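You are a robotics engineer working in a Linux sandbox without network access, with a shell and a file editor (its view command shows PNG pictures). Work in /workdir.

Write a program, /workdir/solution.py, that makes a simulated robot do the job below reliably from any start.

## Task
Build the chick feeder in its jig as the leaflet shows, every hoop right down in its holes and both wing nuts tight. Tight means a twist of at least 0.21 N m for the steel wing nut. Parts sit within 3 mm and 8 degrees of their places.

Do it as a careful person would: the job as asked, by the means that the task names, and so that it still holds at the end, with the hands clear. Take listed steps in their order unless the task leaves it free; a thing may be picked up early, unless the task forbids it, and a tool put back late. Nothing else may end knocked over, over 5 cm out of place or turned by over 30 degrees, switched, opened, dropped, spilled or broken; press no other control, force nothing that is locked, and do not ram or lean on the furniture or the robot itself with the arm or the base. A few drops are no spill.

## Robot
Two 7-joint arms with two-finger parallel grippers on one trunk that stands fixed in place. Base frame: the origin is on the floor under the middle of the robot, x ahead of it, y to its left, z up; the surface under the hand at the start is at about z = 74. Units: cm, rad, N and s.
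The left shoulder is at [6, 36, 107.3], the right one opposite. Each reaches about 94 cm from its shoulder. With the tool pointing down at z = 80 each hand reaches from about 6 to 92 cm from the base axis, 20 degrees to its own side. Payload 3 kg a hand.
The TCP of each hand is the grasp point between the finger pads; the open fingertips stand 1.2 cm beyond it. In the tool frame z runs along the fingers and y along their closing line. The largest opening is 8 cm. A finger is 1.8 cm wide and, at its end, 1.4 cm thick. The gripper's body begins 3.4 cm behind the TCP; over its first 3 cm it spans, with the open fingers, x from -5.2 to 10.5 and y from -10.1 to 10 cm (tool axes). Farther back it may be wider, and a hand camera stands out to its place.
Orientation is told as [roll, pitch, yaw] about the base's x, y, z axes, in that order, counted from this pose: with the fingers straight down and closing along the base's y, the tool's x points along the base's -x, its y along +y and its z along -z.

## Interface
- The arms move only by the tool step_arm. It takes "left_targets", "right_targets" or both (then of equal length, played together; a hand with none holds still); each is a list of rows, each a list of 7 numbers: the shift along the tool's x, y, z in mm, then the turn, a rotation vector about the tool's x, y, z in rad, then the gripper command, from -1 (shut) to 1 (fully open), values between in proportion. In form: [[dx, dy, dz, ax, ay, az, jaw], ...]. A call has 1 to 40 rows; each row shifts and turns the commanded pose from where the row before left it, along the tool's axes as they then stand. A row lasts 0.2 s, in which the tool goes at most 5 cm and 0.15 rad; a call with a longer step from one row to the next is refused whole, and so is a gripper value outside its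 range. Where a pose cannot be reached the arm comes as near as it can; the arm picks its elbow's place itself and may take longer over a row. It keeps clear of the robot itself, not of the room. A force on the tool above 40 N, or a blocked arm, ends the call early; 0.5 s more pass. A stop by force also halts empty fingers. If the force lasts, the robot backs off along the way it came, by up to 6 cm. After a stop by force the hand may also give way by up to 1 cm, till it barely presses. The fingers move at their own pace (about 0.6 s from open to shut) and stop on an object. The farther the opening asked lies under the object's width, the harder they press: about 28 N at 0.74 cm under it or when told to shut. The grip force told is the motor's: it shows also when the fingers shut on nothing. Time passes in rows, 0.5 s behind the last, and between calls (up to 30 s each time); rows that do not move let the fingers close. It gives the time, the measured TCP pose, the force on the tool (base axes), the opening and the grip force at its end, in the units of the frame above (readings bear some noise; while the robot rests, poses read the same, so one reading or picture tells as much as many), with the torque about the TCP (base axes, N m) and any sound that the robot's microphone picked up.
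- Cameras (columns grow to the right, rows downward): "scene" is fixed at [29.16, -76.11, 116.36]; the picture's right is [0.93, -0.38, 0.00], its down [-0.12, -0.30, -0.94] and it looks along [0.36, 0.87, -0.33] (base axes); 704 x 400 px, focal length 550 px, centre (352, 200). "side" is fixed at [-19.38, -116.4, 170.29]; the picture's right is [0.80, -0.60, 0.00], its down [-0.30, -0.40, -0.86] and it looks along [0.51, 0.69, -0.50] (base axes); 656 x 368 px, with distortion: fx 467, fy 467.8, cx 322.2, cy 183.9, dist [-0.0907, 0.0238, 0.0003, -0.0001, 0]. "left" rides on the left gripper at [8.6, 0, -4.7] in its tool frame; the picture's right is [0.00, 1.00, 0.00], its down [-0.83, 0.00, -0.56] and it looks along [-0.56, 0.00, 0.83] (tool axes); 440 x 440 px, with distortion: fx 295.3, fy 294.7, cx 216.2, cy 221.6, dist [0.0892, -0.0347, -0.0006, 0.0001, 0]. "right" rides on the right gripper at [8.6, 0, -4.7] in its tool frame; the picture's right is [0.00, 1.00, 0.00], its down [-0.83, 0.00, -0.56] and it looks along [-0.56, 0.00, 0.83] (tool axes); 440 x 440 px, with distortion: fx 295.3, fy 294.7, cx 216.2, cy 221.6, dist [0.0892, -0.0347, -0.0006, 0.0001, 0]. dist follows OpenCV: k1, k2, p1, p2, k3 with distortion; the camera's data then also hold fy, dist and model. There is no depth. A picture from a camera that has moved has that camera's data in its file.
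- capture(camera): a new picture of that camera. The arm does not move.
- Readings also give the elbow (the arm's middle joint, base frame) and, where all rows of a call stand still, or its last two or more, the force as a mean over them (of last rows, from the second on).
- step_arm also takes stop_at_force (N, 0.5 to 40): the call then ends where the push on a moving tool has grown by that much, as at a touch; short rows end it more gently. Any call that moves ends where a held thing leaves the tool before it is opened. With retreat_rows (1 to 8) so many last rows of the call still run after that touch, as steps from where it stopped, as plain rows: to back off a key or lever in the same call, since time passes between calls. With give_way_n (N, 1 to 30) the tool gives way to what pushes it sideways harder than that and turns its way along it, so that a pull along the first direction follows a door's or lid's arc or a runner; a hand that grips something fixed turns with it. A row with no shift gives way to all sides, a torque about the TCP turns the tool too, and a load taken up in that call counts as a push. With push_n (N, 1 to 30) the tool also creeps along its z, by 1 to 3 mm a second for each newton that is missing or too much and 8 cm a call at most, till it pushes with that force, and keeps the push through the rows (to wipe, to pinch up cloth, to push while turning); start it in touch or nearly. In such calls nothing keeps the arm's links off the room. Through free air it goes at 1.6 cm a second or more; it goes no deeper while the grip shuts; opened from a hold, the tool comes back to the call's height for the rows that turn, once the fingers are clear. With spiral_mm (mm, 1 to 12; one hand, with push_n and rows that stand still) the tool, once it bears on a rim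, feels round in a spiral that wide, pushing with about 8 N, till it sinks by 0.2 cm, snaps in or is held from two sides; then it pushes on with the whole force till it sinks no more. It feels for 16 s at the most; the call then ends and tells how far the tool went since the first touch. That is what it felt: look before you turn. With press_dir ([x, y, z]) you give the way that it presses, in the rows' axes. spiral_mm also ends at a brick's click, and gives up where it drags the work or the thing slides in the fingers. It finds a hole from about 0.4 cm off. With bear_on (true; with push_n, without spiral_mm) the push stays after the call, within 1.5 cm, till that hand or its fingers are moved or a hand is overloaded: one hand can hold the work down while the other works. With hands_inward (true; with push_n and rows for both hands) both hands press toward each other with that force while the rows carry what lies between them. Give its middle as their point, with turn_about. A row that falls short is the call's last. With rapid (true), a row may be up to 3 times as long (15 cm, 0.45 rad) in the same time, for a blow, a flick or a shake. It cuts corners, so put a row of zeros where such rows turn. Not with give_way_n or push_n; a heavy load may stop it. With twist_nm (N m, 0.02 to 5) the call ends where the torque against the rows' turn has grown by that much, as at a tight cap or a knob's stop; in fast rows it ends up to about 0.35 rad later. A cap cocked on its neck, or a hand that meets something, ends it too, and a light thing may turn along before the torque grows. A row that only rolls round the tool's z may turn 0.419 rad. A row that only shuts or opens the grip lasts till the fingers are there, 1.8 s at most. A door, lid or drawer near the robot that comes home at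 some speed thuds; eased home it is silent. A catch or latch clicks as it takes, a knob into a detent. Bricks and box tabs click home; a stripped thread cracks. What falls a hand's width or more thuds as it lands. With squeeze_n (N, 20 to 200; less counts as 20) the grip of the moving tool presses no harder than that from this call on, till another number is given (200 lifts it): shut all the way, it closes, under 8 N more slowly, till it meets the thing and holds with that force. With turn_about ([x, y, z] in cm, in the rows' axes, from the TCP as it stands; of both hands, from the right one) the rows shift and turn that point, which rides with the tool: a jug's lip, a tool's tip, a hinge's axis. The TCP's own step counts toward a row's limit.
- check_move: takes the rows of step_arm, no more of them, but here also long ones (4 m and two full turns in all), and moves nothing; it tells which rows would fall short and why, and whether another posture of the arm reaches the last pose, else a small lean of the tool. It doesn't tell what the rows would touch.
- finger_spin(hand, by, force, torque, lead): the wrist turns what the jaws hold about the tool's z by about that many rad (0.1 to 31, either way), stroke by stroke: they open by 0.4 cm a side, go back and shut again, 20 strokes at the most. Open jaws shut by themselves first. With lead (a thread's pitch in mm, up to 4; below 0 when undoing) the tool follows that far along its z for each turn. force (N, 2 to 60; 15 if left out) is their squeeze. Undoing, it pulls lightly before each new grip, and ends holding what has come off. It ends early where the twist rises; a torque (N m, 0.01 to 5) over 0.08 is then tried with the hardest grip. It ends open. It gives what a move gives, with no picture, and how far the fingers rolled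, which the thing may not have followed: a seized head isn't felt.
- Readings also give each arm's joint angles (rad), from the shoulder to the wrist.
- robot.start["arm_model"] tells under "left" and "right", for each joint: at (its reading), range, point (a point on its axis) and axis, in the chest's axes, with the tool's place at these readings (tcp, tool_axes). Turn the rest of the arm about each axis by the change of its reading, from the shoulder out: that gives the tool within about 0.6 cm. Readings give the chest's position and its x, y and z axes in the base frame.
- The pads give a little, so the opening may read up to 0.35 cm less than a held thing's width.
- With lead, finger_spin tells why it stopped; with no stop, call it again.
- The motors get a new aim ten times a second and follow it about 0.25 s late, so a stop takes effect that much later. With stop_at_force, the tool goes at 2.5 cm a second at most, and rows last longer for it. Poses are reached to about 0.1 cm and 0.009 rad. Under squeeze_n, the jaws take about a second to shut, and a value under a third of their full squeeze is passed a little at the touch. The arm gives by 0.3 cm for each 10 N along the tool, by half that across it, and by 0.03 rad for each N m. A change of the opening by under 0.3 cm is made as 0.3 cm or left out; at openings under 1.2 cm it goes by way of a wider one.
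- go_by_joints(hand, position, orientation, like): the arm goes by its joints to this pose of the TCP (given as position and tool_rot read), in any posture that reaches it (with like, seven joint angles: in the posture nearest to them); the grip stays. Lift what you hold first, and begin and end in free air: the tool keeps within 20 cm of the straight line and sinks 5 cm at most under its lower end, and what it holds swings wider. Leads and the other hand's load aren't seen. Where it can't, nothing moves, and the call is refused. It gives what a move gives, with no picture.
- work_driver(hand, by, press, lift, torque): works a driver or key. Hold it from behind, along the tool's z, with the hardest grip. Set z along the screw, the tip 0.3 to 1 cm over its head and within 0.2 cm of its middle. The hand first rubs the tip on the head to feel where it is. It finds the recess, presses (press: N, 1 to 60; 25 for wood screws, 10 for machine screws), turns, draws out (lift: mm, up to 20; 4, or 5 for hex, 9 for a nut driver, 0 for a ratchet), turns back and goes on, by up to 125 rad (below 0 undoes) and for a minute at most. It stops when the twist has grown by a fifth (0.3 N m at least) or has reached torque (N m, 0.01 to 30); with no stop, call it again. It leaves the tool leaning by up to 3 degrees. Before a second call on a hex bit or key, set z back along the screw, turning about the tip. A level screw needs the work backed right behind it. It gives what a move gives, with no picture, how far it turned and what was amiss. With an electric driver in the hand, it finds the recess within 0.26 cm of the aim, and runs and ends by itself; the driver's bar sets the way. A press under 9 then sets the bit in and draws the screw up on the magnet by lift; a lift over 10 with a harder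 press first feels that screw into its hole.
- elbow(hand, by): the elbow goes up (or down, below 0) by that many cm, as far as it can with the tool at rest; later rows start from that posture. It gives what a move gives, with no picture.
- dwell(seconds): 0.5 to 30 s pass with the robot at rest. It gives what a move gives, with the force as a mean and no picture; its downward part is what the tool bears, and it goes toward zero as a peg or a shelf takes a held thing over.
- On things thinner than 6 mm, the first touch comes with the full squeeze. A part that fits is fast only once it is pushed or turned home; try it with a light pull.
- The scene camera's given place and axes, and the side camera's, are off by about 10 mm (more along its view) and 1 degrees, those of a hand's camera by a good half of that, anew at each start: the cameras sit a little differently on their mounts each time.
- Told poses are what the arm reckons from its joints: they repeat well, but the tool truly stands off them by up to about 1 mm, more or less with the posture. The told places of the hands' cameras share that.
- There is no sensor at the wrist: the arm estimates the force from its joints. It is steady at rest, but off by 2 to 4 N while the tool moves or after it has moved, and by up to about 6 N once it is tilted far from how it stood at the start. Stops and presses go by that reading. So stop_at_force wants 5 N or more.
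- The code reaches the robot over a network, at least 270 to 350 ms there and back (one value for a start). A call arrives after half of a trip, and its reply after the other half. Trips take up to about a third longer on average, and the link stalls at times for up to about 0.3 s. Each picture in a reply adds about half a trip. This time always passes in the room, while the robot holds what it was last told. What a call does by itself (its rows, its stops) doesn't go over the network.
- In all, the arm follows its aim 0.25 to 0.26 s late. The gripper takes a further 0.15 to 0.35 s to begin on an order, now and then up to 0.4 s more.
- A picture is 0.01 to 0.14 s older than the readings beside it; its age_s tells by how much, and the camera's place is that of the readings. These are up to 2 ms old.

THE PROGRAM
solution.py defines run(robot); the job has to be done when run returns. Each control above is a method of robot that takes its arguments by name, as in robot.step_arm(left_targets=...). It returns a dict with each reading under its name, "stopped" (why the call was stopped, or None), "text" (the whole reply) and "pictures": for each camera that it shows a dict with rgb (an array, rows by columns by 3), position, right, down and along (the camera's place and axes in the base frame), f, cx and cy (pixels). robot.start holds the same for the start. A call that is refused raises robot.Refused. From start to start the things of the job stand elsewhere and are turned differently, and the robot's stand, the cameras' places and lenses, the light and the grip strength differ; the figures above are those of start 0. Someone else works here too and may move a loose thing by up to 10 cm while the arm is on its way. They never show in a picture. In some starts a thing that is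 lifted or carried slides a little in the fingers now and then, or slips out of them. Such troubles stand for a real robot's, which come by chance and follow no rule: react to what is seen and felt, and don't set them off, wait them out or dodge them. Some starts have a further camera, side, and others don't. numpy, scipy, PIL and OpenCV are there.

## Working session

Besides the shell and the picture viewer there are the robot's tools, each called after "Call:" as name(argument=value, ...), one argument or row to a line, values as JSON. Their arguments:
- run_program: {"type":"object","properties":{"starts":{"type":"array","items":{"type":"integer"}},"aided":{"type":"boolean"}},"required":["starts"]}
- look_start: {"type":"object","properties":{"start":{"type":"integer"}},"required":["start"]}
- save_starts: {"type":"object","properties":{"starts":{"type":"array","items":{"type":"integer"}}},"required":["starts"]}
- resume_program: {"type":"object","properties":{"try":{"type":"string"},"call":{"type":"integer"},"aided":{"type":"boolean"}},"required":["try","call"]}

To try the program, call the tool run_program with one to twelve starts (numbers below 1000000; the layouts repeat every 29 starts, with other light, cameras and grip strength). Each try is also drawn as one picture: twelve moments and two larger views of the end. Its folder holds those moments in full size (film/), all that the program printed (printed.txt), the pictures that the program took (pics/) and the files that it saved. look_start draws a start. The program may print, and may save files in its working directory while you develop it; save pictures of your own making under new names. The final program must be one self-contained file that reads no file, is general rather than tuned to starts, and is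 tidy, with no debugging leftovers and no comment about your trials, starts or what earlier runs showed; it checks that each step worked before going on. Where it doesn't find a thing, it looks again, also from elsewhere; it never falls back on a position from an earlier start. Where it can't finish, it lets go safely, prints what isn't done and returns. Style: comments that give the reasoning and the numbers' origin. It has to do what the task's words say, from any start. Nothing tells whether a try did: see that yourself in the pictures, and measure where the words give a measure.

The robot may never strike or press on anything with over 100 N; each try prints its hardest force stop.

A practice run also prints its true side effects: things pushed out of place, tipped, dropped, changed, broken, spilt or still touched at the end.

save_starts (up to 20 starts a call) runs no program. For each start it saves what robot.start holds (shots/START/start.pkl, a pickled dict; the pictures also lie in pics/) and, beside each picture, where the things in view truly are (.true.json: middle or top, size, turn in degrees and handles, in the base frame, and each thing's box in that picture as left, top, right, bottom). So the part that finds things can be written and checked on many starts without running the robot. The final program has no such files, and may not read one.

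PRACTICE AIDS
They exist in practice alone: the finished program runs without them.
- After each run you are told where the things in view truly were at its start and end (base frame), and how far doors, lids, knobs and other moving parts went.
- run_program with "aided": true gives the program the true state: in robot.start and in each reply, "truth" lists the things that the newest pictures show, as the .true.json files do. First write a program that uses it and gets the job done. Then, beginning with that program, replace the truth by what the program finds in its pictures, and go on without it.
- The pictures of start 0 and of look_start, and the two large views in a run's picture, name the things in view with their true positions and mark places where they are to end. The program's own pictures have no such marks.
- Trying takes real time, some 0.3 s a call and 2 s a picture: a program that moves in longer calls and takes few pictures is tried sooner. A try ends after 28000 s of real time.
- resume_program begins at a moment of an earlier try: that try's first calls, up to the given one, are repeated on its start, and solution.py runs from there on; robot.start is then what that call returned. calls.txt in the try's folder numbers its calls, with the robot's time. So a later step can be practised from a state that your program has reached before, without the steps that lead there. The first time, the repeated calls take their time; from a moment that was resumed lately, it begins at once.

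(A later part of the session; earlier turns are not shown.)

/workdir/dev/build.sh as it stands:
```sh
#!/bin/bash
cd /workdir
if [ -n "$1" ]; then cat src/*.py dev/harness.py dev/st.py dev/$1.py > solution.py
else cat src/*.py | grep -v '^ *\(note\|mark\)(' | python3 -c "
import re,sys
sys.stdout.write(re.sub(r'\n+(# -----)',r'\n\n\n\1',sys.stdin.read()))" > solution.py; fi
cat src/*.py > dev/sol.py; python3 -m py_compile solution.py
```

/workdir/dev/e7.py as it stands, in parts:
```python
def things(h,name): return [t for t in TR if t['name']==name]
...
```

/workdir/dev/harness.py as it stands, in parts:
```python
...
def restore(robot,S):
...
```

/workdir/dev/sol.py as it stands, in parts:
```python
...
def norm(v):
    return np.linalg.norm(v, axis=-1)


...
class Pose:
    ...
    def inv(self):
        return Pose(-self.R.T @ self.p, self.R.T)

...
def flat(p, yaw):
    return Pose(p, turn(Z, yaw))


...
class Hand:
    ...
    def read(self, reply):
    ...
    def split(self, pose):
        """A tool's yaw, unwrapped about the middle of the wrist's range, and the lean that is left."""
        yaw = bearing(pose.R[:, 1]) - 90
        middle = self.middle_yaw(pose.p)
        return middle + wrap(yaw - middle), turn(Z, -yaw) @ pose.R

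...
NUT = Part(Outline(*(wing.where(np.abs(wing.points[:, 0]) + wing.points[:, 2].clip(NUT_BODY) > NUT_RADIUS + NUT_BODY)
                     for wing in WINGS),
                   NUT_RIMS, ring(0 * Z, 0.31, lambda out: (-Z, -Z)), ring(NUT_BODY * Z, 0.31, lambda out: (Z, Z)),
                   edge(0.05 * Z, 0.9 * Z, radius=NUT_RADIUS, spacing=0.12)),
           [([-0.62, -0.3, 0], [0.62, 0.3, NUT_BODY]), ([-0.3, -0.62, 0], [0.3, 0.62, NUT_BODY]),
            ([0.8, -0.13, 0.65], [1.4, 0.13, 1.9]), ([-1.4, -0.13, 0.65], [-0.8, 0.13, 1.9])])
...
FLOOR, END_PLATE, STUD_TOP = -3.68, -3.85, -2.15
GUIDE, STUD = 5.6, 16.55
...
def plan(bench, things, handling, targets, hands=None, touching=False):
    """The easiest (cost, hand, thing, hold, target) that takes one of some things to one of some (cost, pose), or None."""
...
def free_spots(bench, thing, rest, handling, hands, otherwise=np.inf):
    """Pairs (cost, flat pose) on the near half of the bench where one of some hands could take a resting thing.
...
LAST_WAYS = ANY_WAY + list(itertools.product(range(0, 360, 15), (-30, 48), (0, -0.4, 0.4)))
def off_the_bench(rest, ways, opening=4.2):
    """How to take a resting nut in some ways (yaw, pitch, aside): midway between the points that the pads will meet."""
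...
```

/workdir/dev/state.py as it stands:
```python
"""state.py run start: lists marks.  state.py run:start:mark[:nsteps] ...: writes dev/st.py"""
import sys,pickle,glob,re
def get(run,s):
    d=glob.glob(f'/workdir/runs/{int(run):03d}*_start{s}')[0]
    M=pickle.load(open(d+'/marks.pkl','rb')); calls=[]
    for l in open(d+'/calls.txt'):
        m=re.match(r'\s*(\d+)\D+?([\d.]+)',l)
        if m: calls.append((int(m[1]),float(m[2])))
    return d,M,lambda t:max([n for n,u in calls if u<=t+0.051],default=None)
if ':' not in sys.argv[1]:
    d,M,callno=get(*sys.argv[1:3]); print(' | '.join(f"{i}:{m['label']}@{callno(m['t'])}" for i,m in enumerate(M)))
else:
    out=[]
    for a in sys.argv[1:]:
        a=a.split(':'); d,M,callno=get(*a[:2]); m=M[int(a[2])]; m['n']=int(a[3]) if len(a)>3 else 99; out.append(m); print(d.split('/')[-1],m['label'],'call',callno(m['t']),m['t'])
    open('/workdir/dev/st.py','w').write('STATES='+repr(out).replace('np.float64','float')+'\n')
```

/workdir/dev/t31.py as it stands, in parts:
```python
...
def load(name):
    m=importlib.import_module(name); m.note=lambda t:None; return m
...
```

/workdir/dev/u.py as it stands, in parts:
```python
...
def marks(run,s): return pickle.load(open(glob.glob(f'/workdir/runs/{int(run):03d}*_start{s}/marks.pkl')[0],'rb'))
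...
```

```bash
cd /workdir && cat src/30_hand.py; sed -n 1,146p src/35_parts.py
```

```text
# ------------------------------------------------------------------ the arms

class Hand:
    """One arm.  Rows continue from the commanded pose, so that is tracked as `aim`."""

    def __init__(self, robot, side):
        self.robot, self.side = robot, side
        self.sign = 1 if side == "left" else -1
        self.mount = np.zeros(6)         # the camera's true place in its told frame
        self.trough = None               # as this arm reckons; the arms differ by up to 1 mm
        self.hues = None                 # of steel and of the bench, in this camera's colour cast
        self.read(robot.start)
        self.aim, self.jaw = self.pose, 8.0
        self.held, self.hold = None, None   # a thing, and its pose in the tool frame

    def read(self, reply):
        self.reply = reply
        rotation = Rotation.from_euler("xyz", reply[self.side + "_tool_rot"]).as_matrix()
        self.pose = Pose(reply[self.side + "_position"], rotation @ TOOL_DOWN)
        self.joints = np.array(reply[self.side + "_joint angles"])
        self.force = np.array(reply[self.side + "_ft_force"])
        self.moment = np.array(reply[self.side + "_moment"])
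        self.opening = reply[self.side + "_opening"]

    def rows(self, path, start):
        rows = []
        for pose in path:
            step = start.inv() @ pose
            rows.append([*map(float, step.p * 10), *map(float, Rotation.from_matrix(step.R).as_rotvec()),
                         float(np.clip(self.jaw / 4 - 1, -1, 1))])
            start = pose
        return rows

    def follow(self, path, **options):
        """Plays a list of poses, one a row.  Returns why it was stopped, or None."""
        for first in range(0, len(path), 40):
            part, start = path[first:first + 40], self.aim
            self.read(self.robot.step_arm(**{self.side + "_targets": self.rows(part, start)}, **options))
            self.aim = part[-1]
            if self.held and self.jaw == 0 and (self.opening < 0.04 or "left the tool" in (self.reply["stopped"] or "")):
                thing, self.held, self.aim = self.held, None, self.pose
                thing.pose = self.pose @ self.hold
                raise Mishap(thing, "slipped out of the jaws")
            if self.reply["stopped"]:
                self.aim = self.pose
                return self.reply["stopped"]
            if norm(self.pose.p - self.aim.p) > 1.0:
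                self.aim = self.pose
                return "out of reach"
            if not options and norm(start.p - self.aim.p) > 0.15:
                # The commanded pose creeps, and each move scatters by 0.3 mm: so trust each reading in part.
                off = self.aim.inv() @ self.pose
                self.aim = self.aim.nudged(0.4 * np.r_[off.p, Rotation.from_matrix(off.R).as_rotvec()])
        return None

    def can_follow(self, path):
        """Whether the arm would keep to a path.  With the tool leaning far, that depends on the way it takes."""
        stride = len(path) // 40 + 1
        rows = self.rows(path[(len(path) - 1) % stride::stride], self.aim)
        return "fall short" not in self.robot.check_move(**{self.side + "_targets": rows})["text"]

    def retrace(self, path):
        """Back along a path that has run the wrist into its stops (2.86 and -0.58 rad): that may be the only way left."""
        reached = np.argmin([norm(pose.p - self.pose.p) + angle_between(pose.R, self.pose.R) / 5 for pose in path])
        back = path[:reached][::-1]
        if back and (abs(self.joints[4]) > 2.7 or self.joints[5] < -0.5):
            self.follow(self.line(back[0]) + back[1:])

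    def line(self, goal, step=4.0, start=None, twist=8.0):
        """Poses along the straight way to a goal; a row may go 5 cm and 8.6 degrees."""
        start = start or self.aim
        spin = Rotation.from_matrix(start.R.T @ goal.R).as_rotvec()
        n = max(1, int(np.ceil(max(norm(goal.p - start.p) / step, np.degrees(norm(spin)) / twist) - 1e-6)))
        return [Pose(start.p + (goal.p - start.p) * i / n, start.R @ Rotation.from_rotvec(spin * i / n).as_matrix())
                for i in range(1, n + 1)]

    def move(self, goal, step=4.0, **options):
        return self.follow(self.line(goal, step), **options)

    def swing(self, goal, start=None):
        """Like line(), but turning about the vertical the way that the wrist's range allows."""
        start = start or self.aim
        (yaw0, lean0), (yaw1, lean1) = self.split(start), self.split(goal)
        tilt = Rotation.from_matrix(lean0.T @ lean1).as_rotvec()
        n = max(1, int(np.ceil(max(norm(goal.p - start.p) / 4, (abs(yaw1 - yaw0) + np.degrees(norm(tilt))) / 8))))
        return [Pose(start.p + (goal.p - start.p) * t,
                     turn(Z, yaw0 + (yaw1 - yaw0) * t) @ lean0 @ Rotation.from_rotvec(tilt * t).as_matrix())
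                for t in np.arange(1, n + 1) / n]

    def split(self, pose):
        """A tool's yaw, unwrapped about the middle of the wrist's range, and the lean that is left."""
        yaw = bearing(pose.R[:, 1]) - 90
        middle = self.middle_yaw(pose.p)
        return middle + wrap(yaw - middle), turn(Z, -yaw) @ pose.R

    def middle_yaw(self, p):
        # The last joint's range is centred 45 degrees off the arm's own bearing.
        return bearing(p - SHOULDER[self.side]) - 45 * self.sign

    def wrist(self, pose):
        """From the arm's model: it lies 21 cm behind the TCP and 8.8 cm off the tool's axis, toward the shoulder."""
        return pose(8.8 * unit(pose.inv()(SHOULDER[self.side]) * [1, 1, 0]) - 21 * Z)

    def forearm_room(self, pose, cloud):
        """The room around the forearm's end, which bulges out by 12.5 cm to the left of the wrist and may dip by 20 degrees."""
        wrist, left = self.wrist(pose), heading(bearing(pose.p - SHOULDER[self.side]) + 90)
        return min(norm(cloud - wrist).min(initial=99) - 6, norm(cloud - wrist - 8 * left).min(initial=99) - 7)

    def slack(self, pose):
        """How far the arm stays short of its full stretch or fold, and the wrist of its stops (a cm for 5 degrees)."""
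        # From the arm's model: the wrist keeps 21.3 to 71.9 cm from the shoulder; the upper arm spans 32.7 cm,
        # the forearm 39.3 cm with its axis 12 degrees lower; and the hand can point 33 degrees above that axis.
        shoulder = SHOULDER[self.side]
        wrist = self.wrist(pose) - shoulder
        span, out = norm(wrist), heading(bearing(pose.p - shoulder))
        bend = np.arccos(np.clip((span ** 2 + 39.3 ** 2 - 32.7 ** 2) / (2 * 39.3 * span), -1, 1))
        raised = np.degrees(np.arctan2(pose.R[:, 2] @ out, -pose.R[2, 2]) - np.arctan2(wrist @ out, -wrist[2]) + bend) + 12
        beside = norm(pose(-14 * Z)[:2] - PARKING * [1, -self.sign]) - 29   # the other hand, when that is parked
        rolled = abs(self.split(pose)[0] - self.middle_yaw(pose.p))
        return min(71.9 - span, span - 21.3, (33 - raised) / 5, (160 - rolled) / 5, beside)

    def within_reach(self, pose):
        """A pose for looking, drawn toward the middle of the arm's range if need be: at full stretch the elbow may lock."""
        way = at_height([50, 20 * self.sign], pose.p[2]) - pose.p
        drawn = (pose.shifted(share * way) for share in np.linspace(0, 1, 31))
        return next((near for near in drawn if self.slack(near) > 1.3), pose)

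    @property
    def twisted(self):
        """With the wrist near the shoulder's axis, the first and third joints wind up against each other."""
        return abs(self.joints[2]) > 1.0

    @property
    def wound_up(self):
        """So near those joints' stops, at 2.86 rad, that the arm no longer follows its rows."""
        return np.abs(self.joints[[0, 2]]).max() > 2.7

    def untwist(self):
        """Back to the posture with the elbow straight up, if it is not near that; for free air only."""
        if abs(self.joints[2]) < 0.4:
            return
        like = [float(np.radians(bearing(self.pose.p - SHOULDER[self.side]))), -0.3, 0.0, 2.5, 0.0, 1.0, 0.0]
        try:
            self.read(self.robot.go_by_joints(hand=self.side, position=self.reply[self.side + "_position"],
                                              orientation=self.reply[self.side + "_tool_rot"], like=like))
        except self.robot.Refused as refusal:
            print(f"the {self.side} arm keeps its posture: {refusal}")
        self.aim = self.pose

    def press(self, goal, force, step=0.1):
        """Goes slowly to a goal and stops at a touch.  At 0.5 cm/s the arm's lag adds some 6 N."""
        return self.follow(self.line(goal, step), stop_at_force=force)

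    def grip(self, opening):
        self.jaw = opening
        return self.follow([self.aim])

    def settle(self, goal, back=Z):
        """Arrives within about 0.5 mm.  The arm ignores steps under 1 mm, so it comes in by 2.5 mm steps."""
        for _ in range(3):
            stopped = self.follow(self.line(goal.shifted(0.5 * back), 1.0) + [goal.shifted(0.25 * back), goal])
            if stopped or (norm(self.pose.p - goal.p) < 0.08 and angle_between(self.pose.R, goal.R) < 0.4):
                break
        return stopped

    def solids(self):
        return [(self.pose, low, high) for low, high, _ in zip(*hand_boxes(self.opening))]

    def look(self, at=None):
        """A picture from this hand's camera.  at: the other hand, if that is in it."""
        picture = self.robot.capture(camera=self.side)["pictures"][self.side]
        return View(picture, self.mount, self.opening, self.hues, (at or self).solids())


def viewpoint(target, distance, yaw=0.0, pitch=0.0):
    """The tool pose from which the hand camera looks at a target."""
    R = down(yaw, pitch)
    return Pose(target - R @ (CAMERA_ALONG * distance + CAMERA_AT), R)



# ----------------------------------------------------------------- the parts

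def box_corners(low, high):
    pick = np.array(list(itertools.product((False, True), repeat=3)))
    return np.where(pick, high[:, None], low[:, None])


class Part:
    """A shape: its outline for the cameras, and boxes (low, high) and their surface points for planning."""

    def __init__(self, outline, boxes, opaque=True):
        self.outline, self.opaque = outline, opaque
        self.boxes = np.array(boxes, float)
        clouds = []
        for low, high in self.boxes:
            axes = [np.linspace(a, b, int(np.ceil((b - a) / 0.7)) + 1) for a, b in zip(low, high)]
            grid = np.stack(np.meshgrid(*axes), -1).reshape(-1, 3)
            clouds.append(grid[((grid == low) | (grid == high)).any(1)])
        self.cloud = np.vstack(clouds)
        self.centre = self.cloud.mean(0)

    def solids(self, pose):
        return [(pose, low, high) for low, high in self.boxes] if self.opaque else []


def solid(*boxes):
    return Part(Outline(*(cuboid(low, high) for low, high in boxes)), boxes)


def ring(centre, radius, faces, pieces=12):
    corners = [centre + radius * heading(360 * i / pieces) for i in range(pieces + 1)]
    return Outline(*(edge(a, b, faces((a + b) / 2 - centre)) for a, b in zip(corners, corners[1:])))


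# Partition: origin in the middle of its top edge, x along that edge.
PARTITION_HEIGHT = 4.8
PARTITION = solid(([-2.7, -0.08, -PARTITION_HEIGHT], [2.7, 0.08, 0]))
# Its block: origin on the bench, x across the two slots.
BLOCK = solid(([-4, -3.5, 0], [4, 3.5, 2]))
BLOCK_PLACES = [flat([x, 0, 5.6], 90) for x in (-2, 2)]

# Hoop: origin on the wire's axis in the middle of its flat top, x toward a leg.
HOOP_LEG, HOOP_DROP = 3.45, 5.6
HOOP_BENDS = [[-HOOP_LEG, 0, -HOOP_DROP], [-HOOP_LEG, 0, -1.98], [-1.33, 0, 0],
              [1.33, 0, 0], [HOOP_LEG, 0, -1.98], [HOOP_LEG, 0, -HOOP_DROP]]
HOOP_WIRE = Outline(*(edge(a, b, radius=0.15) for a, b in zip(HOOP_BENDS, HOOP_BENDS[1:])))
HOOP_TIPS = Outline(*(edge([3.59 * k, -0.06, -HOOP_DROP], [3.59 * k, 0.06, -HOOP_DROP], (k * X, k * X), spacing=0.02)
                      for k in (-1, 1)))
HOOP = Part(Outline(HOOP_WIRE, HOOP_TIPS), [(p - 0.13, p + 0.13) for p in HOOP_WIRE.points[::3]], opaque=False)
# Their rack: origin on the bench, x along the row.
RACK = solid(([-13, -4.75, 0], [13, 4.75, 1.8]))
RACK_PLACES = [flat([(i - 3.5) * 3.2, 0, 6.2], 90) for i in range(8)]

# Bracket: origin under its hole, x away from the upright.
UPRIGHT, SLOT_BOTTOM, BRACKET_HEIGHT = -4.17, 10.9, 12.4
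FORK = [[2, 0.2], [2, 11], [1.15, BRACKET_HEIGHT], [0.5, BRACKET_HEIGHT], [0.28, 11.9], [0.28, SLOT_BOTTOM]]
BRACKET = Part(Outline(prism([[UPRIGHT - 0.1, k * y, z] for k in (1, -1) for y, z in FORK[::k]], 0.2 * X, ribs=False),
                       cuboid([UPRIGHT - 0.1, -2, 0], [1.83, 2, 0.2]), ring(0.2 * Z, 0.35, lambda out: (Z, Z))),
               [([UPRIGHT - 0.1, -2, 0], [1.83, 2, 0.2]), ([UPRIGHT - 0.1, -2, 0], [UPRIGHT + 0.1, 2, SLOT_BOTTOM]),
                ([UPRIGHT - 0.1, -1.5, SLOT_BOTTOM], [UPRIGHT + 0.1, -0.4, BRACKET_HEIGHT]),
                ([UPRIGHT - 0.1, 0.4, SLOT_BOTTOM], [UPRIGHT + 0.1, 1.5, BRACKET_HEIGHT])])

# Bar: origin in its middle, x along it.
BAR_HALF, PIN_RADIUS = 0.85, 0.2
BAR = Part(Outline(cuboid([-12.06, -0.84, -0.84], [12.06, 0.84, 0.84], 0.3),
                   *(edge([12.1 * k, 0, 0], [13.3 * k, 0, 0], radius=PIN_RADIUS) for k in (-1, 1))),
           [([-12, -BAR_HALF, -BAR_HALF], [12, BAR_HALF, BAR_HALF]), ([-13.4, -0.1, -0.1], [13.4, 0.1, 0.1])])

# Wing nut: origin in the middle of its base, x along the wings.
NUT_RADIUS, NUT_BODY, NUT_HEIGHT, WING_REACH, WING_LEVEL = 0.7, 0.97, 2.0, 1.54, 1.3
WING = np.array([[0.68, 0, 0.33], [1.2, 0, 0.55], [WING_REACH, 0, WING_LEVEL], [1.47, 0, 1.8], [1.3, 0, 1.98],
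                 [0.84, 0, 1.92], [0.55, 0, NUT_BODY]])
WINGS = [prism(WING * [k, 1, 1] - 0.13 * Y, 0.26 * Y, 0.15, ribs=False) for k in (-1, 1)]
NUT_RIMS = Outline(ring(0 * Z, NUT_RADIUS, lambda out: (out, -Z), 20), ring(NUT_BODY * Z, NUT_RADIUS, lambda out: (out, Z), 20))
NUT = Part(Outline(*(wing.where(np.abs(wing.points[:, 0]) + wing.points[:, 2].clip(NUT_BODY) > NUT_RADIUS + NUT_BODY)
                     for wing in WINGS),
                   NUT_RIMS, ring(0 * Z, 0.31, lambda out: (-Z, -Z)), ring(NUT_BODY * Z, 0.31, lambda out: (Z, Z)),
                   edge(0.05 * Z, 0.9 * Z, radius=NUT_RADIUS, spacing=0.12)),
           [([-0.62, -0.3, 0], [0.62, 0.3, NUT_BODY]), ([-0.3, -0.62, 0], [0.3, 0.62, NUT_BODY]),
            ([0.8, -0.13, 0.65], [1.4, 0.13, 1.9]), ([-1.4, -0.13, 0.65], [-0.8, 0.13, 1.9])])
NUT_PIECES = [NUT_RIMS.points] + [wing.points for wing in WINGS]
NUT_SPOT = solid(([-1.7, -1.7, 0], [1.7, 1.7, NUT_HEIGHT]))   # a nut that has not been seen closely yet

# Leaflet: an A3 sheet that leans back; origin in the middle of its lower edge, x along it, z up the sheet.
LEAFLET_LEAN = 27.0
LEAFLET = Part(Outline(edge([-21, 0, 0], [21, 0, 0], spacing=0.6),
                       *(edge([x, 0, 0], [x, 0, 20], spacing=0.6) for x in (-21, 21))),
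               [([-21, 0, 0], [21, 0.2, 29.7])])

# Trough in its jig: origin in the middle at the rim's height, x along it to the robot's left.
RIM = 5.35                               # above the bench
FLOOR, END_PLATE, STUD_TOP = -3.68, -3.85, -2.15
GUIDE, STUD = 5.6, 16.55
HOLE_PITCH, HOLE_SPAN, HOLE_DIAMETER = 2.8, 6.9, 0.45
HOLES = np.array([[(i - 3.5) * HOLE_PITCH, side * HOLE_SPAN / 2, 0] for i in range(8) for side in (-1, 1)])
TROUGH_HALF = Outline(edge([-11.8, 4.137, 0], [11.8, 4.137, 0], (Z, Y), spacing=0.5),
                      edge([-11.8, 2.785, 0], [11.8, 2.785, 0], (Z, -Y), spacing=0.5),
                      edge([12.01, -2.5, 0], [12.01, 2.5, 0], (Z, -X)), edge([12.18, -3.9, 0], [12.18, 3.9, 0], (Z, X)),
                      edge([12.18, -4, END_PLATE], [12.18, 4, END_PLATE], (X, X), spacing=0.15),
                      *(edge([12.18, 4.137 * k, -3.6], [12.18, 4.137 * k, -0.2], (X, k * Y)) for k in (-1, 1)),
                      edge([18.98, -4.7, END_PLATE], [18.98, 4.7, END_PLATE], (Z, Z)),
                      *(edge([13, y, END_PLATE], [18.7, y, END_PLATE], (Z, Z)) for y in (-4.99, 4.99)),
                      edge([STUD, 0, -3.5], [STUD, 0, -2.3], radius=0.3, spacing=0.05),
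                      *(ring(hole, 0.24, lambda out: (Z, Z), 8) for hole in HOLES[::2]))
TROUGH_BOXES = [([-12.1, 2.85, FLOOR], [12.1, 4.1, 0]), ([12.04, -4.1, FLOOR], [12.17, 4.1, 0]),
                ([-20.6, 5.1, -RIM], [20.6, 6.6, -3.15]), ([19.1, -6.6, -RIM], [20.6, 6.6, -3.15]),
                ([0, -6.6, -RIM], [20.6, 6.6, -4.0])]
TROUGH = Part(Outline(TROUGH_HALF, TROUGH_HALF.placed(flat([0, 0, 0], 180))),
              TROUGH_BOXES + [([-x1, -y1, z0], [-x0, -y0, z1]) for (x0, y0, z0), (x1, y1, z1) in TROUGH_BOXES])
FEEDER = solid(([-12.6, -3.6, 0], [12.6, 3.6, 4.6]), ([-12.6, -2, 0], [12.6, 2, 8.6]))   # all that will stand on it

PARTS = {"partition": PARTITION, "block": BLOCK, "hoop": HOOP, "rack": RACK, "bracket": BRACKET,
         "nut": NUT_SPOT, "bar": BAR, "leaflet": LEAFLET}
STOCK = {"block": ("partition", BLOCK_PLACES), "rack": ("hoop", RACK_PLACES)}


def leaning(hoop, degrees):
    """A hoop's pose with the same tips, leaning by some angle."""
    return Pose(hoop(-HOOP_DROP * Z), turn(Z, hoop.yaw) @ turn(X, degrees)) @ Pose(HOOP_DROP * Z)


def hand_boxes(opening):
    """The hand in its tool frame: boxes, and the room that each should keep around it."""
    half = opening / 2
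    boxes = [([-0.9, half, -0.6], [0.9, half + 1.4, FINGERTIP], 0.12),
             ([-1.1, half + 0.4, -1.3], [1.1, half + 1.85, -0.6], 0.15),
             ([-1.1, half + 0.6, -3.4], [1.1, half + 2.5, -1.3], 0.15)]
    boxes += [([x0, -y1, z0], [x1, -y0, z1], room) for (x0, y0, z0), (x1, y1, z1), room in boxes]
    boxes += [([-2.2, -10.2, -6], [2.2, 10.2, -3.4], 0.5), ([-3.0, -10.2, -11], [3.0, 10.2, -6], 0.5),   # body
              ([-5.2, -2.2, -8.7], [-2.8, 2.2, -4.4], 0.4),                                              # box on its back
              ([8.2, -1.5, -7], [10.3, 1.5, -3.7], 0.4), ([2, -1.5, -10], [11.3, 1.5, -5.2], 0.4),       # camera, stalk
              ([-4.5, -8, -17], [8, 8, -11], 0.6), ([-8, -8, -28], [8, 8, -17], 1.0)]                    # wrist
    return [np.array(column, float) for column in zip(*boxes)]


HAND_CLOUD = solid(*zip(*hand_boxes(4.0)[:2])).cloud[::5]


def box_gaps(points, low, high):
    """For each box, its distance from the nearest of some points; negative if one is inside."""
    if not len(points):
        return np.full(len(low), np.inf)
    out = np.maximum(low[:, None] - points, points - high[:, None])
    return (norm(np.maximum(out, 0)) + np.minimum(out.max(2), 0)).min(1)
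```

```bash
cd /workdir && cat dev/harness.py; cat dev/ed.py; cat dev/showlog.py | head -30; ls dev; ls -d runs/06[0-3]* runs/05[5-9]* | tr '\n' ' '; sed -n 1,169p src/57_lost.py; nproc
```

```text
# ---- dev harness
import pickle, time
np.set_printoptions(suppress=True,precision=3,linewidth=200)
LOG=[]; TAG=['']
_look=Hand.look
def _logged(s,at=None):
    r=s.robot.capture(camera=s.side); pic=r['pictures'][s.side]
    import sys
    LOG.append(dict(tag=TAG[0] or sys._getframe(1).f_code.co_name,side=s.side,pic=pic,p=s.pose.p,R=s.pose.R,q=s.joints,open=s.opening,truth=r.get('truth'),mount=s.mount.copy(),hues=s.hues,aim=(s.aim.p,s.aim.R),hold=s.held and (s.held.name,s.hold.p,s.hold.R),t=s.reply['time_s'],trough=None if s.trough is None else (s.trough.p,s.trough.R)))
    s.truth=r.get('truth')
    LOG[-1]['at']=at and (at.pose.p,at.pose.R,at.opening)
    return View(pic,s.mount,s.opening,s.hues,(at or s).solids())
Hand.look=_logged
def show(s,tag=''):
    print(tag,s.side[0],'t%.0f'%s.reply['time_s'],s.pose.p,np.round(np.degrees(s.reply[s.side+'_tool_rot']),1),'F',s.force,'M',s.moment,'op',s.opening,(s.reply['stopped'] or '')[:90])
def dump(): pickle.dump(LOG,open('log.pkl','wb'))
job=run
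def run(robot):
    try: main(robot)
    finally: dump()

NOTES=[]; NOW=[0]; TRACE=[]
_read=Hand.read
def _rd(s,reply):
    _read(s,reply); NOW[0]=reply['time_s']
    import sys
    f=sys._getframe(2); who=[]
    while f and len(who)<4: who.append(f.f_code.co_name); f=f.f_back
    TRACE.append('%6.1f %s %s %s o%.2f F%s M%s %s'%(NOW[0],s.side[0],s.pose.p,np.round(np.degrees(reply[s.side+'_tool_rot']),1),s.opening,s.force,s.moment,'<'.join(who)))
    if reply.get('stopped'): note('STOP '+reply['stopped'][:110]+' %s F%s'%(s.pose.p,s.force))
Hand.read=_rd
def note(t): NOTES.append('%4.0f #%d %s'%(NOW[0],len(LOG)-1,t))
_dump=dump
def dump():
    _dump(); open('notes.txt','w').write('\n'.join(NOTES)+'\n'); open('trace.txt','w').write('\n'.join(TRACE)+'\n')

# ---- checkpoints for resume_program
MARKS=[]
def _pp(P): return None if P is None else (P.p.tolist(),P.R.tolist())
def _pq(P): return None if P is None else Pose(*P)
def _pname(part): return next(k for k,v in globals().items() if v is part)
def mark(B,label):
    T=B.things; ix=lambda t: None if t is None or t not in T else T.index(t)
    MARKS.append(dict(label=label,t=NOW[0],height=B.height,things=[(t.name,_pname(t.part),_pp(t.pose),ix(t.holder),_pp(t.seat),getattr(t,'tight',False)) for t in T],
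      hands=[dict(mount=h.mount.tolist(),trough=_pp(h.trough),hues=None if h.hues is None else [x.tolist() for x in h.hues],aim=_pp(h.aim),jaw=h.jaw,held=ix(h.held),hold=_pp(h.hold)) for h in B.hands]))
def restore(robot,S):
    B=Bench(robot); B.height=S['height']
    for n,p,P,_,seat,tight in S['things']: t=B.add(n,globals()[p],_pq(P)); t.seat=_pq(seat); t.tight=tight
    for t,row in zip(B.things,S['things']): t.holder=None if row[3] is None else B.things[row[3]]
    B.trough=next(t for t in B.things if t.name=='trough')
    for h,d in zip(B.hands,S['hands']):
        h.mount=np.array(d['mount']); h.trough=_pq(d['trough']); h.hues=[np.array(x) for x in d['hues']]; h.aim=_pq(d['aim']); h.jaw=d['jaw']
        h.held=None if d['held'] is None else B.things[d['held']]; h.hold=_pq(d['hold'])
    return B
_dump2=dump
def dump():
    _dump2(); pickle.dump(MARKS,open('marks.pkl','wb'))
def truths(h,name): return [t for t in (getattr(h,'truth',None) or []) if name in t['name']]
def sub(p,a,b,n=1):
    p='/workdir/src/'+p.removesuffix('.py')+'.py'; s=open(p).read(); assert s.count(a)>=1,(p,a[:80]); open(p,'w').write(s.replace(a,b) if n==0 else s.replace(a,b,n))
def between(p,a,b,new):
    p='/workdir/src/'+p.removesuffix('.py')+'.py'; s=open(p).read(); i=s.index(a); j=s.index(b,i+1) if b else len(s); open(p,'w').write(s[:i]+new+s[j:])
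import sys,pickle,glob,numpy as np,cv2
d=glob.glob(f'/workdir/runs/{int(sys.argv[1]):03d}_start{sys.argv[2]}')[0]; L=pickle.load(open(d+'/log.pkl','rb'))
ims=[]
for i in map(int,sys.argv[3:]):
    im=np.ascontiguousarray(L[i]['pic']['rgb'][:,:,::-1]); cv2.putText(im,f"{i} {L[i]['side']} t{L[i]['t']:.0f}",(5,15),0,0.5,(0,255,255),1); ims.append(im)
while len(ims)%3: ims.append(ims[0]*0)
cv2.imwrite('/workdir/dev/o.png',np.vstack([np.hstack(ims[i:i+3]) for i in range(0,len(ims),3)]))
a.png
b.png
build.sh
cal5.py
cam.py
e1.py
e10.py
e11.py
e12.py
e13.py
e14.py
e15.py
e16.py
e17.py
e18.py
e19.py
e2.py
e20.py
e21.py
e22.py
e23.py
e24.py
e25.py
e26.py
e27.py
e28.py
e29.py
e3.py
e30.py
e4.py
e5.py
e6.py
e7.py
e8.py
e9.py
ed.py
final_v1.py
final_v2.py
harness.py
lean.py
lib0.py
lint.py
m0.png
m1.png
m10.pkl
meas.py
mont.py
n.sh
nd.py
o.png
o0.txt
o1.txt
oh.py
p1.py
p2.py
p3.py
p4.py
p5.py
par.sh
plannuts.py
q.py
r.sh
shape.py
show.py
showlog.py
slips.py
sol.py
sol_a.py
sol_old.py
st.py
state.py
sv.py
t.py
t1.py
t10.py
t11.py
t12.py
t13.py
t14.py
t15.py
t16.py
t17.py
t18.py
t19.py
t2.py
t20.py
t21.py
t22.py
t23.py
t3.py
t30.py
t31.py
t32.py
t33.py
t34.py
t35.py
t36.py
t37.py
t38.py
t39.py
t4.py
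t40.py
t5.py
t6.py
t7.py
t8.py
t9.py
tl.py
truth.py
u.py
x5.npy
runs/055_start215 runs/056_start218 runs/057_start219 runs/058_start220 runs/059_start220 runs/060_start223 runs/060_start224 runs/060_start225 runs/060_start226 runs/060_start227 runs/060_start228 runs/060_start229 runs/060_start230 runs/060_start231 runs/060_start232 runs/060_start233 runs/060_start234 runs/061_start235 runs/061_start236 runs/061_start237 runs/061_start238 runs/061_start239 runs/061_start240 runs/061_start241 runs/061_start242 runs/061_start243 runs/061_start244 runs/061_start245 runs/061_start246 runs/062_start240 runs/063_start247 runs/063_start248 runs/063_start249 runs/063_start250 runs/063_start251 
# ------------------------------------------------ finding a thing that has fallen

def without_known(bench, thing, view):
    """A copy of a picture in which the edges of all other known things are wiped out."""
    blockers, others = bench.blockers([thing]), bench.standing([thing])
    wiped = covered(view, [t for t in others if t.name == "leaflet"], 1).astype(np.uint8)
    for other in others:
        edges = Outline(other.part.outline, *(cuboid(low, high, 0.12) for _, low, high in other.part.solids(other.pose)))
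        for pixel in edge_profiles(view, edges.placed(other.pose), 1, blockers)[1]:
            cv2.circle(wiped, tuple(np.round(pixel).astype(int)), 3, 1, -1)
    view = copy.copy(view)
    view.gradients = [g * (1 - wiped[..., None]) for g in view.gradients]
    return view


def straight_edges(view):
    """The unit rays [segment, end] to the ends of the straight edges in a picture."""
    found = []
    for image in (90 * view.bright, 150 * view.hue[..., 0]):
        lines = cv2.createLineSegmentDetector().detect(np.clip(image - np.median(image) + 128, 0, 255).astype(np.uint8))[0]
        found += [] if lines is None else list(lines.reshape(-1, 2, 2))
    ends = np.reshape([line for line in found if norm(line[1] - line[0]) > 14 and view.shows(line.mean(0))], (-1, 2, 2))
    return view.rays(ends)


def edges_in_space(views, longest):
    """Pairs of ends of the straight edges that two pictures have in common."""
    found = []
    for (one, rays), (other, others) in itertools.combinations([(view.cam.p, straight_edges(view)) for view in views], 2):
        # Each edge spans a plane with its camera, and the other camera's rays are cut with that.
        normals, crossing = (unit(np.cross(r[:, 0], r[:, 1])) for r in (rays, others))
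        i, j = np.nonzero(np.abs(normals @ crossing.T) < np.cos(np.radians(8)))
        cut = lambda eye, r, at, n: eye + r * ((n @ (at - eye))[:, None] / (r * n[:, None]).sum(2))[..., None]
        ends = np.concatenate([cut(one, rays[i], other, crossing[j]), cut(other, others[j], one, normals[i])], 1)
        along = (ends * unit(ends[:, 1] - ends[:, 0])[:, None]).sum(2)
        shared = np.minimum(along[:, 1], along[:, 2:].max(1)) - np.maximum(along[:, 0], along[:, 2:].min(1))
        length = np.ptp(along, axis=1)
        good = np.flatnonzero((shared > 0.4 * length) & (length > 0.3 * longest) & (length < longest + 1))
        found.append(np.stack([ends[good, along[good].argmin(1)], ends[good, along[good].argmax(1)]], 1))
    return np.vstack(found)


def edge_score(views, points, along, faces=None):
    """How well each of many outlines [outline, point] lies on the pictures' edges, within about two pixels."""
    total = 0
    for view in views:
        pixels = view.project(points)
        way = view.project(points + 0.02 * along) - pixels
        direction = np.round(np.arctan2(way[..., 1], way[..., 0]) / np.pi * DIRECTIONS).astype(int) % DIRECTIONS
        shown = view.shows(pixels)
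        u, v = np.moveaxis(np.round(pixels).astype(int) * shown[..., None], -1, 0)
        facing = np.ones_like(shown) if faces is None else (faces * (view.cam.p - points)[..., None, :]).sum(-1).max(-1) >= 0
        total = total + (view.edge_nearness[direction, v, u] * (shown & facing)).sum(-1) / facing.sum(-1)
    return total / len(views)


def best_placed(views, outline, axes, places, count, apart):
    """Of many poses, given by axes and places, those few that fit best and differ from one another."""
    rows = outline.rows[np.linspace(0, len(outline.rows) - 1, 70).astype(int), :12].reshape(-1, 4, 3)
    scores = [np.zeros(0)]
    for first in range(0, len(axes), 4000):
        placed = np.einsum("nij,mkj->nmki", axes[first:first + 4000], rows, optimize=True)
        scores.append(edge_score(views, placed[:, :, 0] + places[first:first + 4000, None], placed[:, :, 1], placed[:, :, 2:]))
    scores, best = np.concatenate(scores), []
    for i in np.argsort(-scores)[:60 * count]:
        pose = Pose(places[i], axes[i])
        if len(best) < count and all(cKDTree(other(outline.points)).query(pose(rows[:, 0]))[0].mean() > apart for other in best):
            best.append(pose)
    return best


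def along_edges(segments, spine):
    """Axes and places of all the poses in which a part's straight edge (two ends) covers one of some segments."""
    frame = lambda way: Rotation.align_vectors([way], [X])[0].as_matrix()
    rolls, length = np.array([turn(X, roll) for roll in range(0, 360, 8)]), norm(spine[1] - spine[0])
    axes, places = [np.zeros((0, 3, 3))], [np.zeros((0, 3))]
    for start, end in [*segments, *segments[:, ::-1]]:
        spare, way = length - norm(end - start), unit(end - start)
        for back in np.arange(min(spare, 0), max(spare, 0) + 0.2, 0.4) if spare > -1 else ():
            axes.append(frame(way) @ rolls @ frame(spine[1] - spine[0]).T)
            places.append(start - back * way - axes[-1] @ spine[0])
    return np.vstack(axes), np.vstack(places)


# For each kind, straight edges of which at least one shows however it lies; those that its symmetry repeats are left out.
SPINES = {"partition": [[[-2.7, 0, 0], [2.7, 0, 0]], [[2.7, 0, 0], [2.7, 0, -PARTITION_HEIGHT]]],
          "bracket": [[[UPRIGHT, y, 0], end] for y in (-2, 2) for end in ([UPRIGHT, y, 11], [1.83, y, 0])],
          "bar": [[[-12, BAR_HALF, BAR_HALF], [12, BAR_HALF, BAR_HALF]]]}


def buried(bench, points, boxes):
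    """The share of some points that lie over 3 mm deep in the bench or in some boxes (pose, low, high)."""
    inside = [(np.abs(pose.inv()(points) - (low + high) / 2) < (high - low) / 2 - 0.3).all(1) for pose, low, high in boxes]
    return np.any(inside + [points[:, 2] < bench.height - 0.3], 0).mean()


def fit_freely(bench, thing, views, wiped, guess):
    """(merit, pose) for a thing that may lie any way near a guess, in some pictures and their wiped copies."""
    part, blockers = thing.part, bench.blockers([thing])
    boxes, middle = (lambda pose: part.solids(pose) + blockers), Pose(part.centre)
    pose, _ = fit_outline(wiped, part.outline, lambda v: (guess @ middle).nudged(v) @ middle.inv(),
                          np.array([0.4, 0.4, 0.4, 0.1, 0.1, 0.1]), (6, 4, 3, 2, 1.5), boxes)
    # Edges that a known thing could explain count half; and the colour tells it from the seams between the planks.
    share, count = support(views + wiped, part.outline.placed(pose), boxes(pose))
    colour = np.mean([view.sample(view.material("red" if part is BAR else "steel"), pose(part.cloud)[None]) for view in views])
    merit = share * min(count / (0.5 * len(views) * len(part.outline.points)), 1) + 0.15 * min(float(colour), 0)
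    # A long part also fits the trough's walls, but only by sinking into them; the others do stand in holes and slots.
    return merit - 1.5 * buried(bench, pose(part.cloud), blockers) * (part in (BRACKET, BAR)), pose


def seek(bench, thing, views, near, reach, likely):
    """Pairs (merit, pose), the best first, for a thing that lies anyhow within some cm of a place, or in a likely pose."""
    wiped = [without_known(bench, thing, view) for view in views]
    guesses = [pose for pose in likely if norm((pose(thing.part.centre) - near)[:2]) < reach]
    if thing.name in SPINES and len(views) > 1:
        spines, chosen = np.array(SPINES[thing.name], float), []
        segments = edges_in_space(views, norm(spines[:, 1] - spines[:, 0]).max())
        heights = segments[..., 2] - bench.height
        segments = segments[(heights.min(1) > -0.4) & (heights.max(1) < 22) & (norm((segments.mean(1) - near)[:, :2]) < reach)]
        ways = segments[:, 1] - segments[:, 0]
        points = np.linspace(segments[:, 0], segments[:, 1], 16, axis=1)
        merit = edge_score(wiped, points, unit(ways)[:, None]) * norm(ways) ** 0.5
        for segment in segments[np.argsort(-merit)]:
            if len(chosen) < 60 and all(norm(segment[::k] - other).max() > 0.5 for other in chosen for k in (1, -1)):
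                chosen.append(segment)
        axes, places = map(np.vstack, zip(*(along_edges(np.reshape(chosen, (-1, 2, 3)), spine) for spine in spines)))
        above = (axes[:, 2] @ thing.part.cloud[::7].T).min(1) + places[:, 2] > bench.height - 0.6
        guesses += best_placed(wiped, thing.part.outline, axes[above], places[above], 16, 0.4)
    fits = []
    for _ in range(3):                   # the best one may have caught on the wrong edges, so it is shaken twice
        fits = sorted(fits + [fit_freely(bench, thing, views, wiped, guess) for guess in guesses], key=lambda fit: -fit[0])
        guesses = [pose.shifted(k * way) for _, pose in fits[:1] for way in pose.R.T for k in (-0.8, 0.8)]
    note(f"seek {[(round(fit[0], 2), *np.round(fit[1](thing.part.centre)).astype(int).tolist()) for fit in fits[:4]]}")
    return fits


# Axes all round, a sixteenth of a turn apart, for a part that is the same after half a turn about its z.
TUMBLED = [turn(Z, yaw) @ turn(X, tilt) @ turn(Z, spin) for tilt in np.linspace(0, 180, 9) for spin in np.arange(0, 180, 22.5)
           for yaw in np.linspace(0, 360, max(round(16 * np.sin(np.radians(tilt))), 1), endpoint=False)]


def comb(bench, thing, views, middle, reach, step=0.15):
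    """The best (merit, pose) for a small thing that lies anyhow within a reach (x, y, z) of a place."""
    part, blockers, wiped = thing.part, bench.blockers([thing]), [without_known(bench, thing, view) for view in views]
    outline, centre = part.outline.where(np.flatnonzero(part.outline.radius == 0)[::2]), part.centre
    cells, rim = np.ceil(np.divide(reach, step)).astype(int), int(norm(outline.points - centre).max() / step) + 1
    grid = middle + step * (np.moveaxis(np.indices(2 * (cells + rim) + 1), 0, -1) - cells - rim)
    # Each picture's edges are spread through space once; a pose's score is then a sum of shifted blocks.
    spaces = []
    for view in wiped:
        pixels = view.project(grid)
        shown = view.shows(pixels) & ~hidden(grid.reshape(-1, 3), view.cam.p, blockers).reshape(grid.shape[:3])
        u, v = np.moveaxis(np.round(pixels).astype(int) * shown[..., None], -1, 0)
        spaces.append(np.ascontiguousarray(np.int16(100 * view.edge_nearness)[:, v, u] * shown))
    found = []
    for axes in TUMBLED:
        pose = Pose(middle - axes @ centre, axes)
        placed, total, count = outline.placed(pose), np.zeros(2 * cells + 1, np.int16), 20
        for view, space in zip(views, spaces):
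            index, _, normal, _, _ = edge_profiles(view, placed, 1, part.solids(pose))
            directions = np.round(np.arctan2(normal[:, 0], -normal[:, 1]) / np.pi * DIRECTIONS).astype(int) % DIRECTIONS
            for direction, corner in zip(directions, np.round((placed.points[index] - middle) / step).astype(int) + rim):
                total += space[(direction, *map(slice, corner, corner + total.shape))]
            count += len(index)
        found.append((total.max() / count, pose.shifted(step * (np.unravel_index(total.argmax(), total.shape) - cells))))
    fits = [fit_freely(bench, thing, views, wiped, guess) for _, guess in sorted(found, key=lambda match: -match[0])[:12]]
    note(f"comb {max(f[0] for f in found):.0f} {[round(fit[0], 2) for fit in fits]}")
    return max(fits, key=lambda fit: fit[0])
2
```

```bash
cd /workdir && cp -r src src_v11b_check && diff -r src src_v11 && rm -r src_v11b_check && python3 dev/state.py 62 240 | cut -c1-900; bash dev/build.sh >/dev/null; cmp solution.py dev/final_v2.py && echo same
cat > dev/cover.py <<'E'
import sys,pickle,numpy as np
src=open('/workdir/dev/sol.py').read()+open('/workdir/dev/harness.py').read()
exec(src)
class R:
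    start={s+k:v for s in('left','right') for k,v in (('_tool_rot',[0,0,0]),('_position',[50,0,100]),('_joint angles',[0]*7),('_ft_force',[0]*3),('_moment',[0]*3),('_opening',8))}
    start['time_s']=0
M=pickle.load(open('/workdir/runs/062_start240/marks.pkl','rb'))
S=[m for m in M if m['label']=='step' and sum(t[4] is not None for t in m['things'])==14][0]
B=restore(R,S); nut=[t for t in B.things if t.name=='nut' and t.seat is None][0]
br=[t for t in B.things if t.name=='bracket' and t.seat.p[0]<0][0]
print('trough',B.trough.pose.p)
spots=free_spots(B,nut,LYING,off_the_bench(LYING,[(90,-25,0)]),B.hands)
rng=np.random.default_rng(0)
def can(rest):
    targets=[(c,s@rest) for c,s in spots[:30]]
    return any(plan(B,[nut],off_the_bench(rest,w,o),targets,[B.right]) for w,o in ((LAST_WAYS,3.7),(LAST_WAYS,2.8)))
for x in (13.5,14.3,15.0,16.5,18):
    row=[]
    for y in (0,1.5,3,4,-3):
        on=off=n=0
        for k in range(40):
            if n==3: break
            rest=[LYING,ASKEW[0],ASKEW[2]][n]
            nut.pose=B.trough.pose@flat([-x,y,END_PLATE+0.2*(abs(y)<2.5)],rng.uniform(0,360))@rest
            pts=B.trough.pose.inv()(nut.pose(NUT.outline.points))
            if pts[:,0].max()>-12.5 or norm((pts-[-STUD,0,0])[:,:2]).min()<0.35 or np.abs(pts[:,1]).max()>5.2 or pts[:,0].min()<-19.3: continue
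            n+=1; on+=can(rest); B.things.remove(br); off+=can(rest); B.things.append(br)
        row.append(f'y{y}: {on}/{off}/{n}')
    print(x,row,flush=True)
E
time python3 dev/cover.py
```

```text
0:step@None | 1:step@54 | 2:step@54 | 3:step@104 | 4:step@132 | 5:step@162 | 6:step@211 | 7:step@240 | 8:step@270 | 9:step@298 | 10:step@327 | 11:step@356 | 12:step@385 | 13:step@413 | 14:step@441 | 15:step@465 | 16:step@488 | 17:screw@515 | 18:tighten@644 | 19:step@688 | 20:screw@715 | 21:tighten@841 | 22:step@915 | 23:step@977
same
trough [63.921 -1.924 79.21 ]
13.5 ['y0: 0/1/1', 'y1.5: 0/3/3', 'y3: 0/0/0', 'y4: 0/0/0', 'y-3: 0/0/2']
14.3 ['y0: 0/3/3', 'y1.5: 0/3/3', 'y3: 0/0/3', 'y4: 0/0/3', 'y-3: 0/0/3']
Still running in the background as job /tmp/bash_jobs.1000/81a4c07665dd (pid 20195).
```

```bash
cd /workdir && cat /tmp/bash_jobs.1000/81a4c07665dd/stdout | tail -4; grep -l "DROP nut" runs/*/notes.txt | wc -l; python3 - <<'E'
import glob,re
for f in sorted(glob.glob('/workdir/runs/*/notes.txt')):
    L=open(f).read().split('\n')
    for i,l in enumerate(L):
        if 'DROP nut' in l or 'MISHAP the nut slipped' in l:
            nxt=[m for m in L[i+1:i+40] if re.search(r'(left|right) \[.*level',m)][:1]
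            fail=any('FAILED' in m or "out of the hand's reach" in m for m in L[i+1:i+60])
            lev=float(re.search(r'level (-?[\d.]+)',nxt[0])[1]) if nxt else None
            if lev is None or lev>0.5: print(f.split('/')[-2],l[5:48].strip(),'|',nxt[0][10:95] if nxt else None,'FAIL' if fail else '')
E
```

```text
same
trough [63.921 -1.924 79.21 ]
13.5 ['y0: 0/1/1', 'y1.5: 0/3/3', 'y3: 0/0/0', 'y4: 0/0/0', 'y-3: 0/0/2']
14.3 ['y0: 0/3/3', 'y1.5: 0/3/3', 'y3: 0/0/3', 'y4: 0/0/3', 'y-3: 0/0/3']
6
021_start5 #29 MISHAP the nut slipped out of the jaws | None 
022_start0 #41 MISHAP the nut slipped out of the jaws | None 
022_start1 #106 MISHAP the nut slipped out of the jaws | None 
023_start11 #44 MISHAP the nut slipped out of the jaws | None 
023_start11 #55 MISHAP the nut slipped out of the jaws | None 
025_start0 #36 MISHAP the nut slipped out of the jaws | None 
026_start0 #41 MISHAP the nut slipped out of the jaws | None 
026_start0 #50 MISHAP the nut slipped out of the jaws | None 
026_start6 #36 MISHAP the nut slipped out of the jaws | None 
030_start105 #42 MISHAP the nut slipped out of the jaws | None 
030_start107 #34 MISHAP the nut slipped out of the jaws | None 
030_start107 #43 MISHAP the nut slipped out of the jaws | None 
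031_start116 #41 MISHAP the nut slipped out of the jaws | None 
031_start122 #147 MISHAP the nut slipped out of the jaws | None 
031_start123 #34 MISHAP the nut slipped out of the jaws | None 
031_start123 #179 MISHAP the nut slipped out of the jaws | None 
036_start132 #41 MISHAP the nut slipped out of the jaws | None 
036_start134 #29 MISHAP the nut slipped out of the jaws | None 
037_start124 #34 MISHAP the nut slipped out of the jaws | None 
038_start136 #34 MISHAP the nut slipped out of the jaws | None 
038_start138 #41 MISHAP the nut slipped out of the jaws | None 
038_start138 #48 MISHAP the nut slipped out of the jaws | None 
038_start142 #178 MISHAP the nut slipped out of the jaws | None 
038_start142 #195 MISHAP the nut slipped out of the jaws | None 
038_start145 #190 MISHAP the nut slipped out of the jaws | None 
039_start148 #34 MISHAP the nut slipped out of the jaws | None 
039_start148 #46 MISHAP the nut slipped out of the jaws | None 
039_start156 #29 MISHAP the nut slipped out of the jaws | None 
039_start158 #46 MISHAP the nut slipped out of the jaws | None 
040_start1 #29 DROP nut [-13.1   1.1   6.8] |  right [ 58.4 -25.6  76.1] [ 0.34 -0.94 -0.01] level 1.42 [([58.4, -25.6, 76.2], 90)] 
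040_start1 #44 DROP nut [-18.7  -2.2   7.1] |  right [ 61.1 -30.8  76.1] [0.09 1.   0.  ] level 1.48 [([61.1, -30.9, 76.2], 90)] 
040_start1 #698 DROP nut [16.5  0.   1. ] |   left [59.   4.7 77.3] [0.01 0.01 1.  ] level 2.29 [([59.1, 4.6, 77.3], 0)] 
040_start13 #29 DROP nut [-1.3  0.1  6.3] |  right [58.6 -3.5 76.2] [-0.31  0.95  0.01] level 1.63 [([58.6, -3.5, 76.4], 90)] 
040_start3 #29 DROP nut [-6.  -2.1  6.1] |  right [ 62.8 -11.3  76.3] [ 0.09  0.99 -0.09] level 1.64 [([62.9, -11.3, 76.4], 95)] 
040_start3 #57 DROP nut [-4.4 -1.7  6.6] |  right [64.  -8.6 76.3] [0.38 0.92 0.03] level 1.61 [([64.1, -8.6, 76.4], 90)] 
040_start4 #29 DROP nut [10.1  1.4  3.5] |  left [58.  13.  75.8] [0.28 0.96 0.06] level 1.11 [([57.8, 13.0, 76.4], 90)] 
040_start8 #29 DROP nut [ 1.5 -1.9  8.2] |  right [63.1 -0.8 76.2] [ 0.03  0.88 -0.47] level 1.59 [([63.1, -0.7, 76.3], 117)] 
040_start8 #43 DROP nut [-12.    2.8   6.7] |  right [ 61.2 -18.3  76. ] [-0.    0.9  -0.43] level 1.38 [([61.3, -18.2, 76.1], 117) 
040_start8 #389 DROP nut [16.6 -0.   0.9] |   right [ 60.8 -17.9  76.1] [ 0.29 -0.92 -0.25] level 1.34 [([60.8, -17.9, 76.1], 102 FAIL
```

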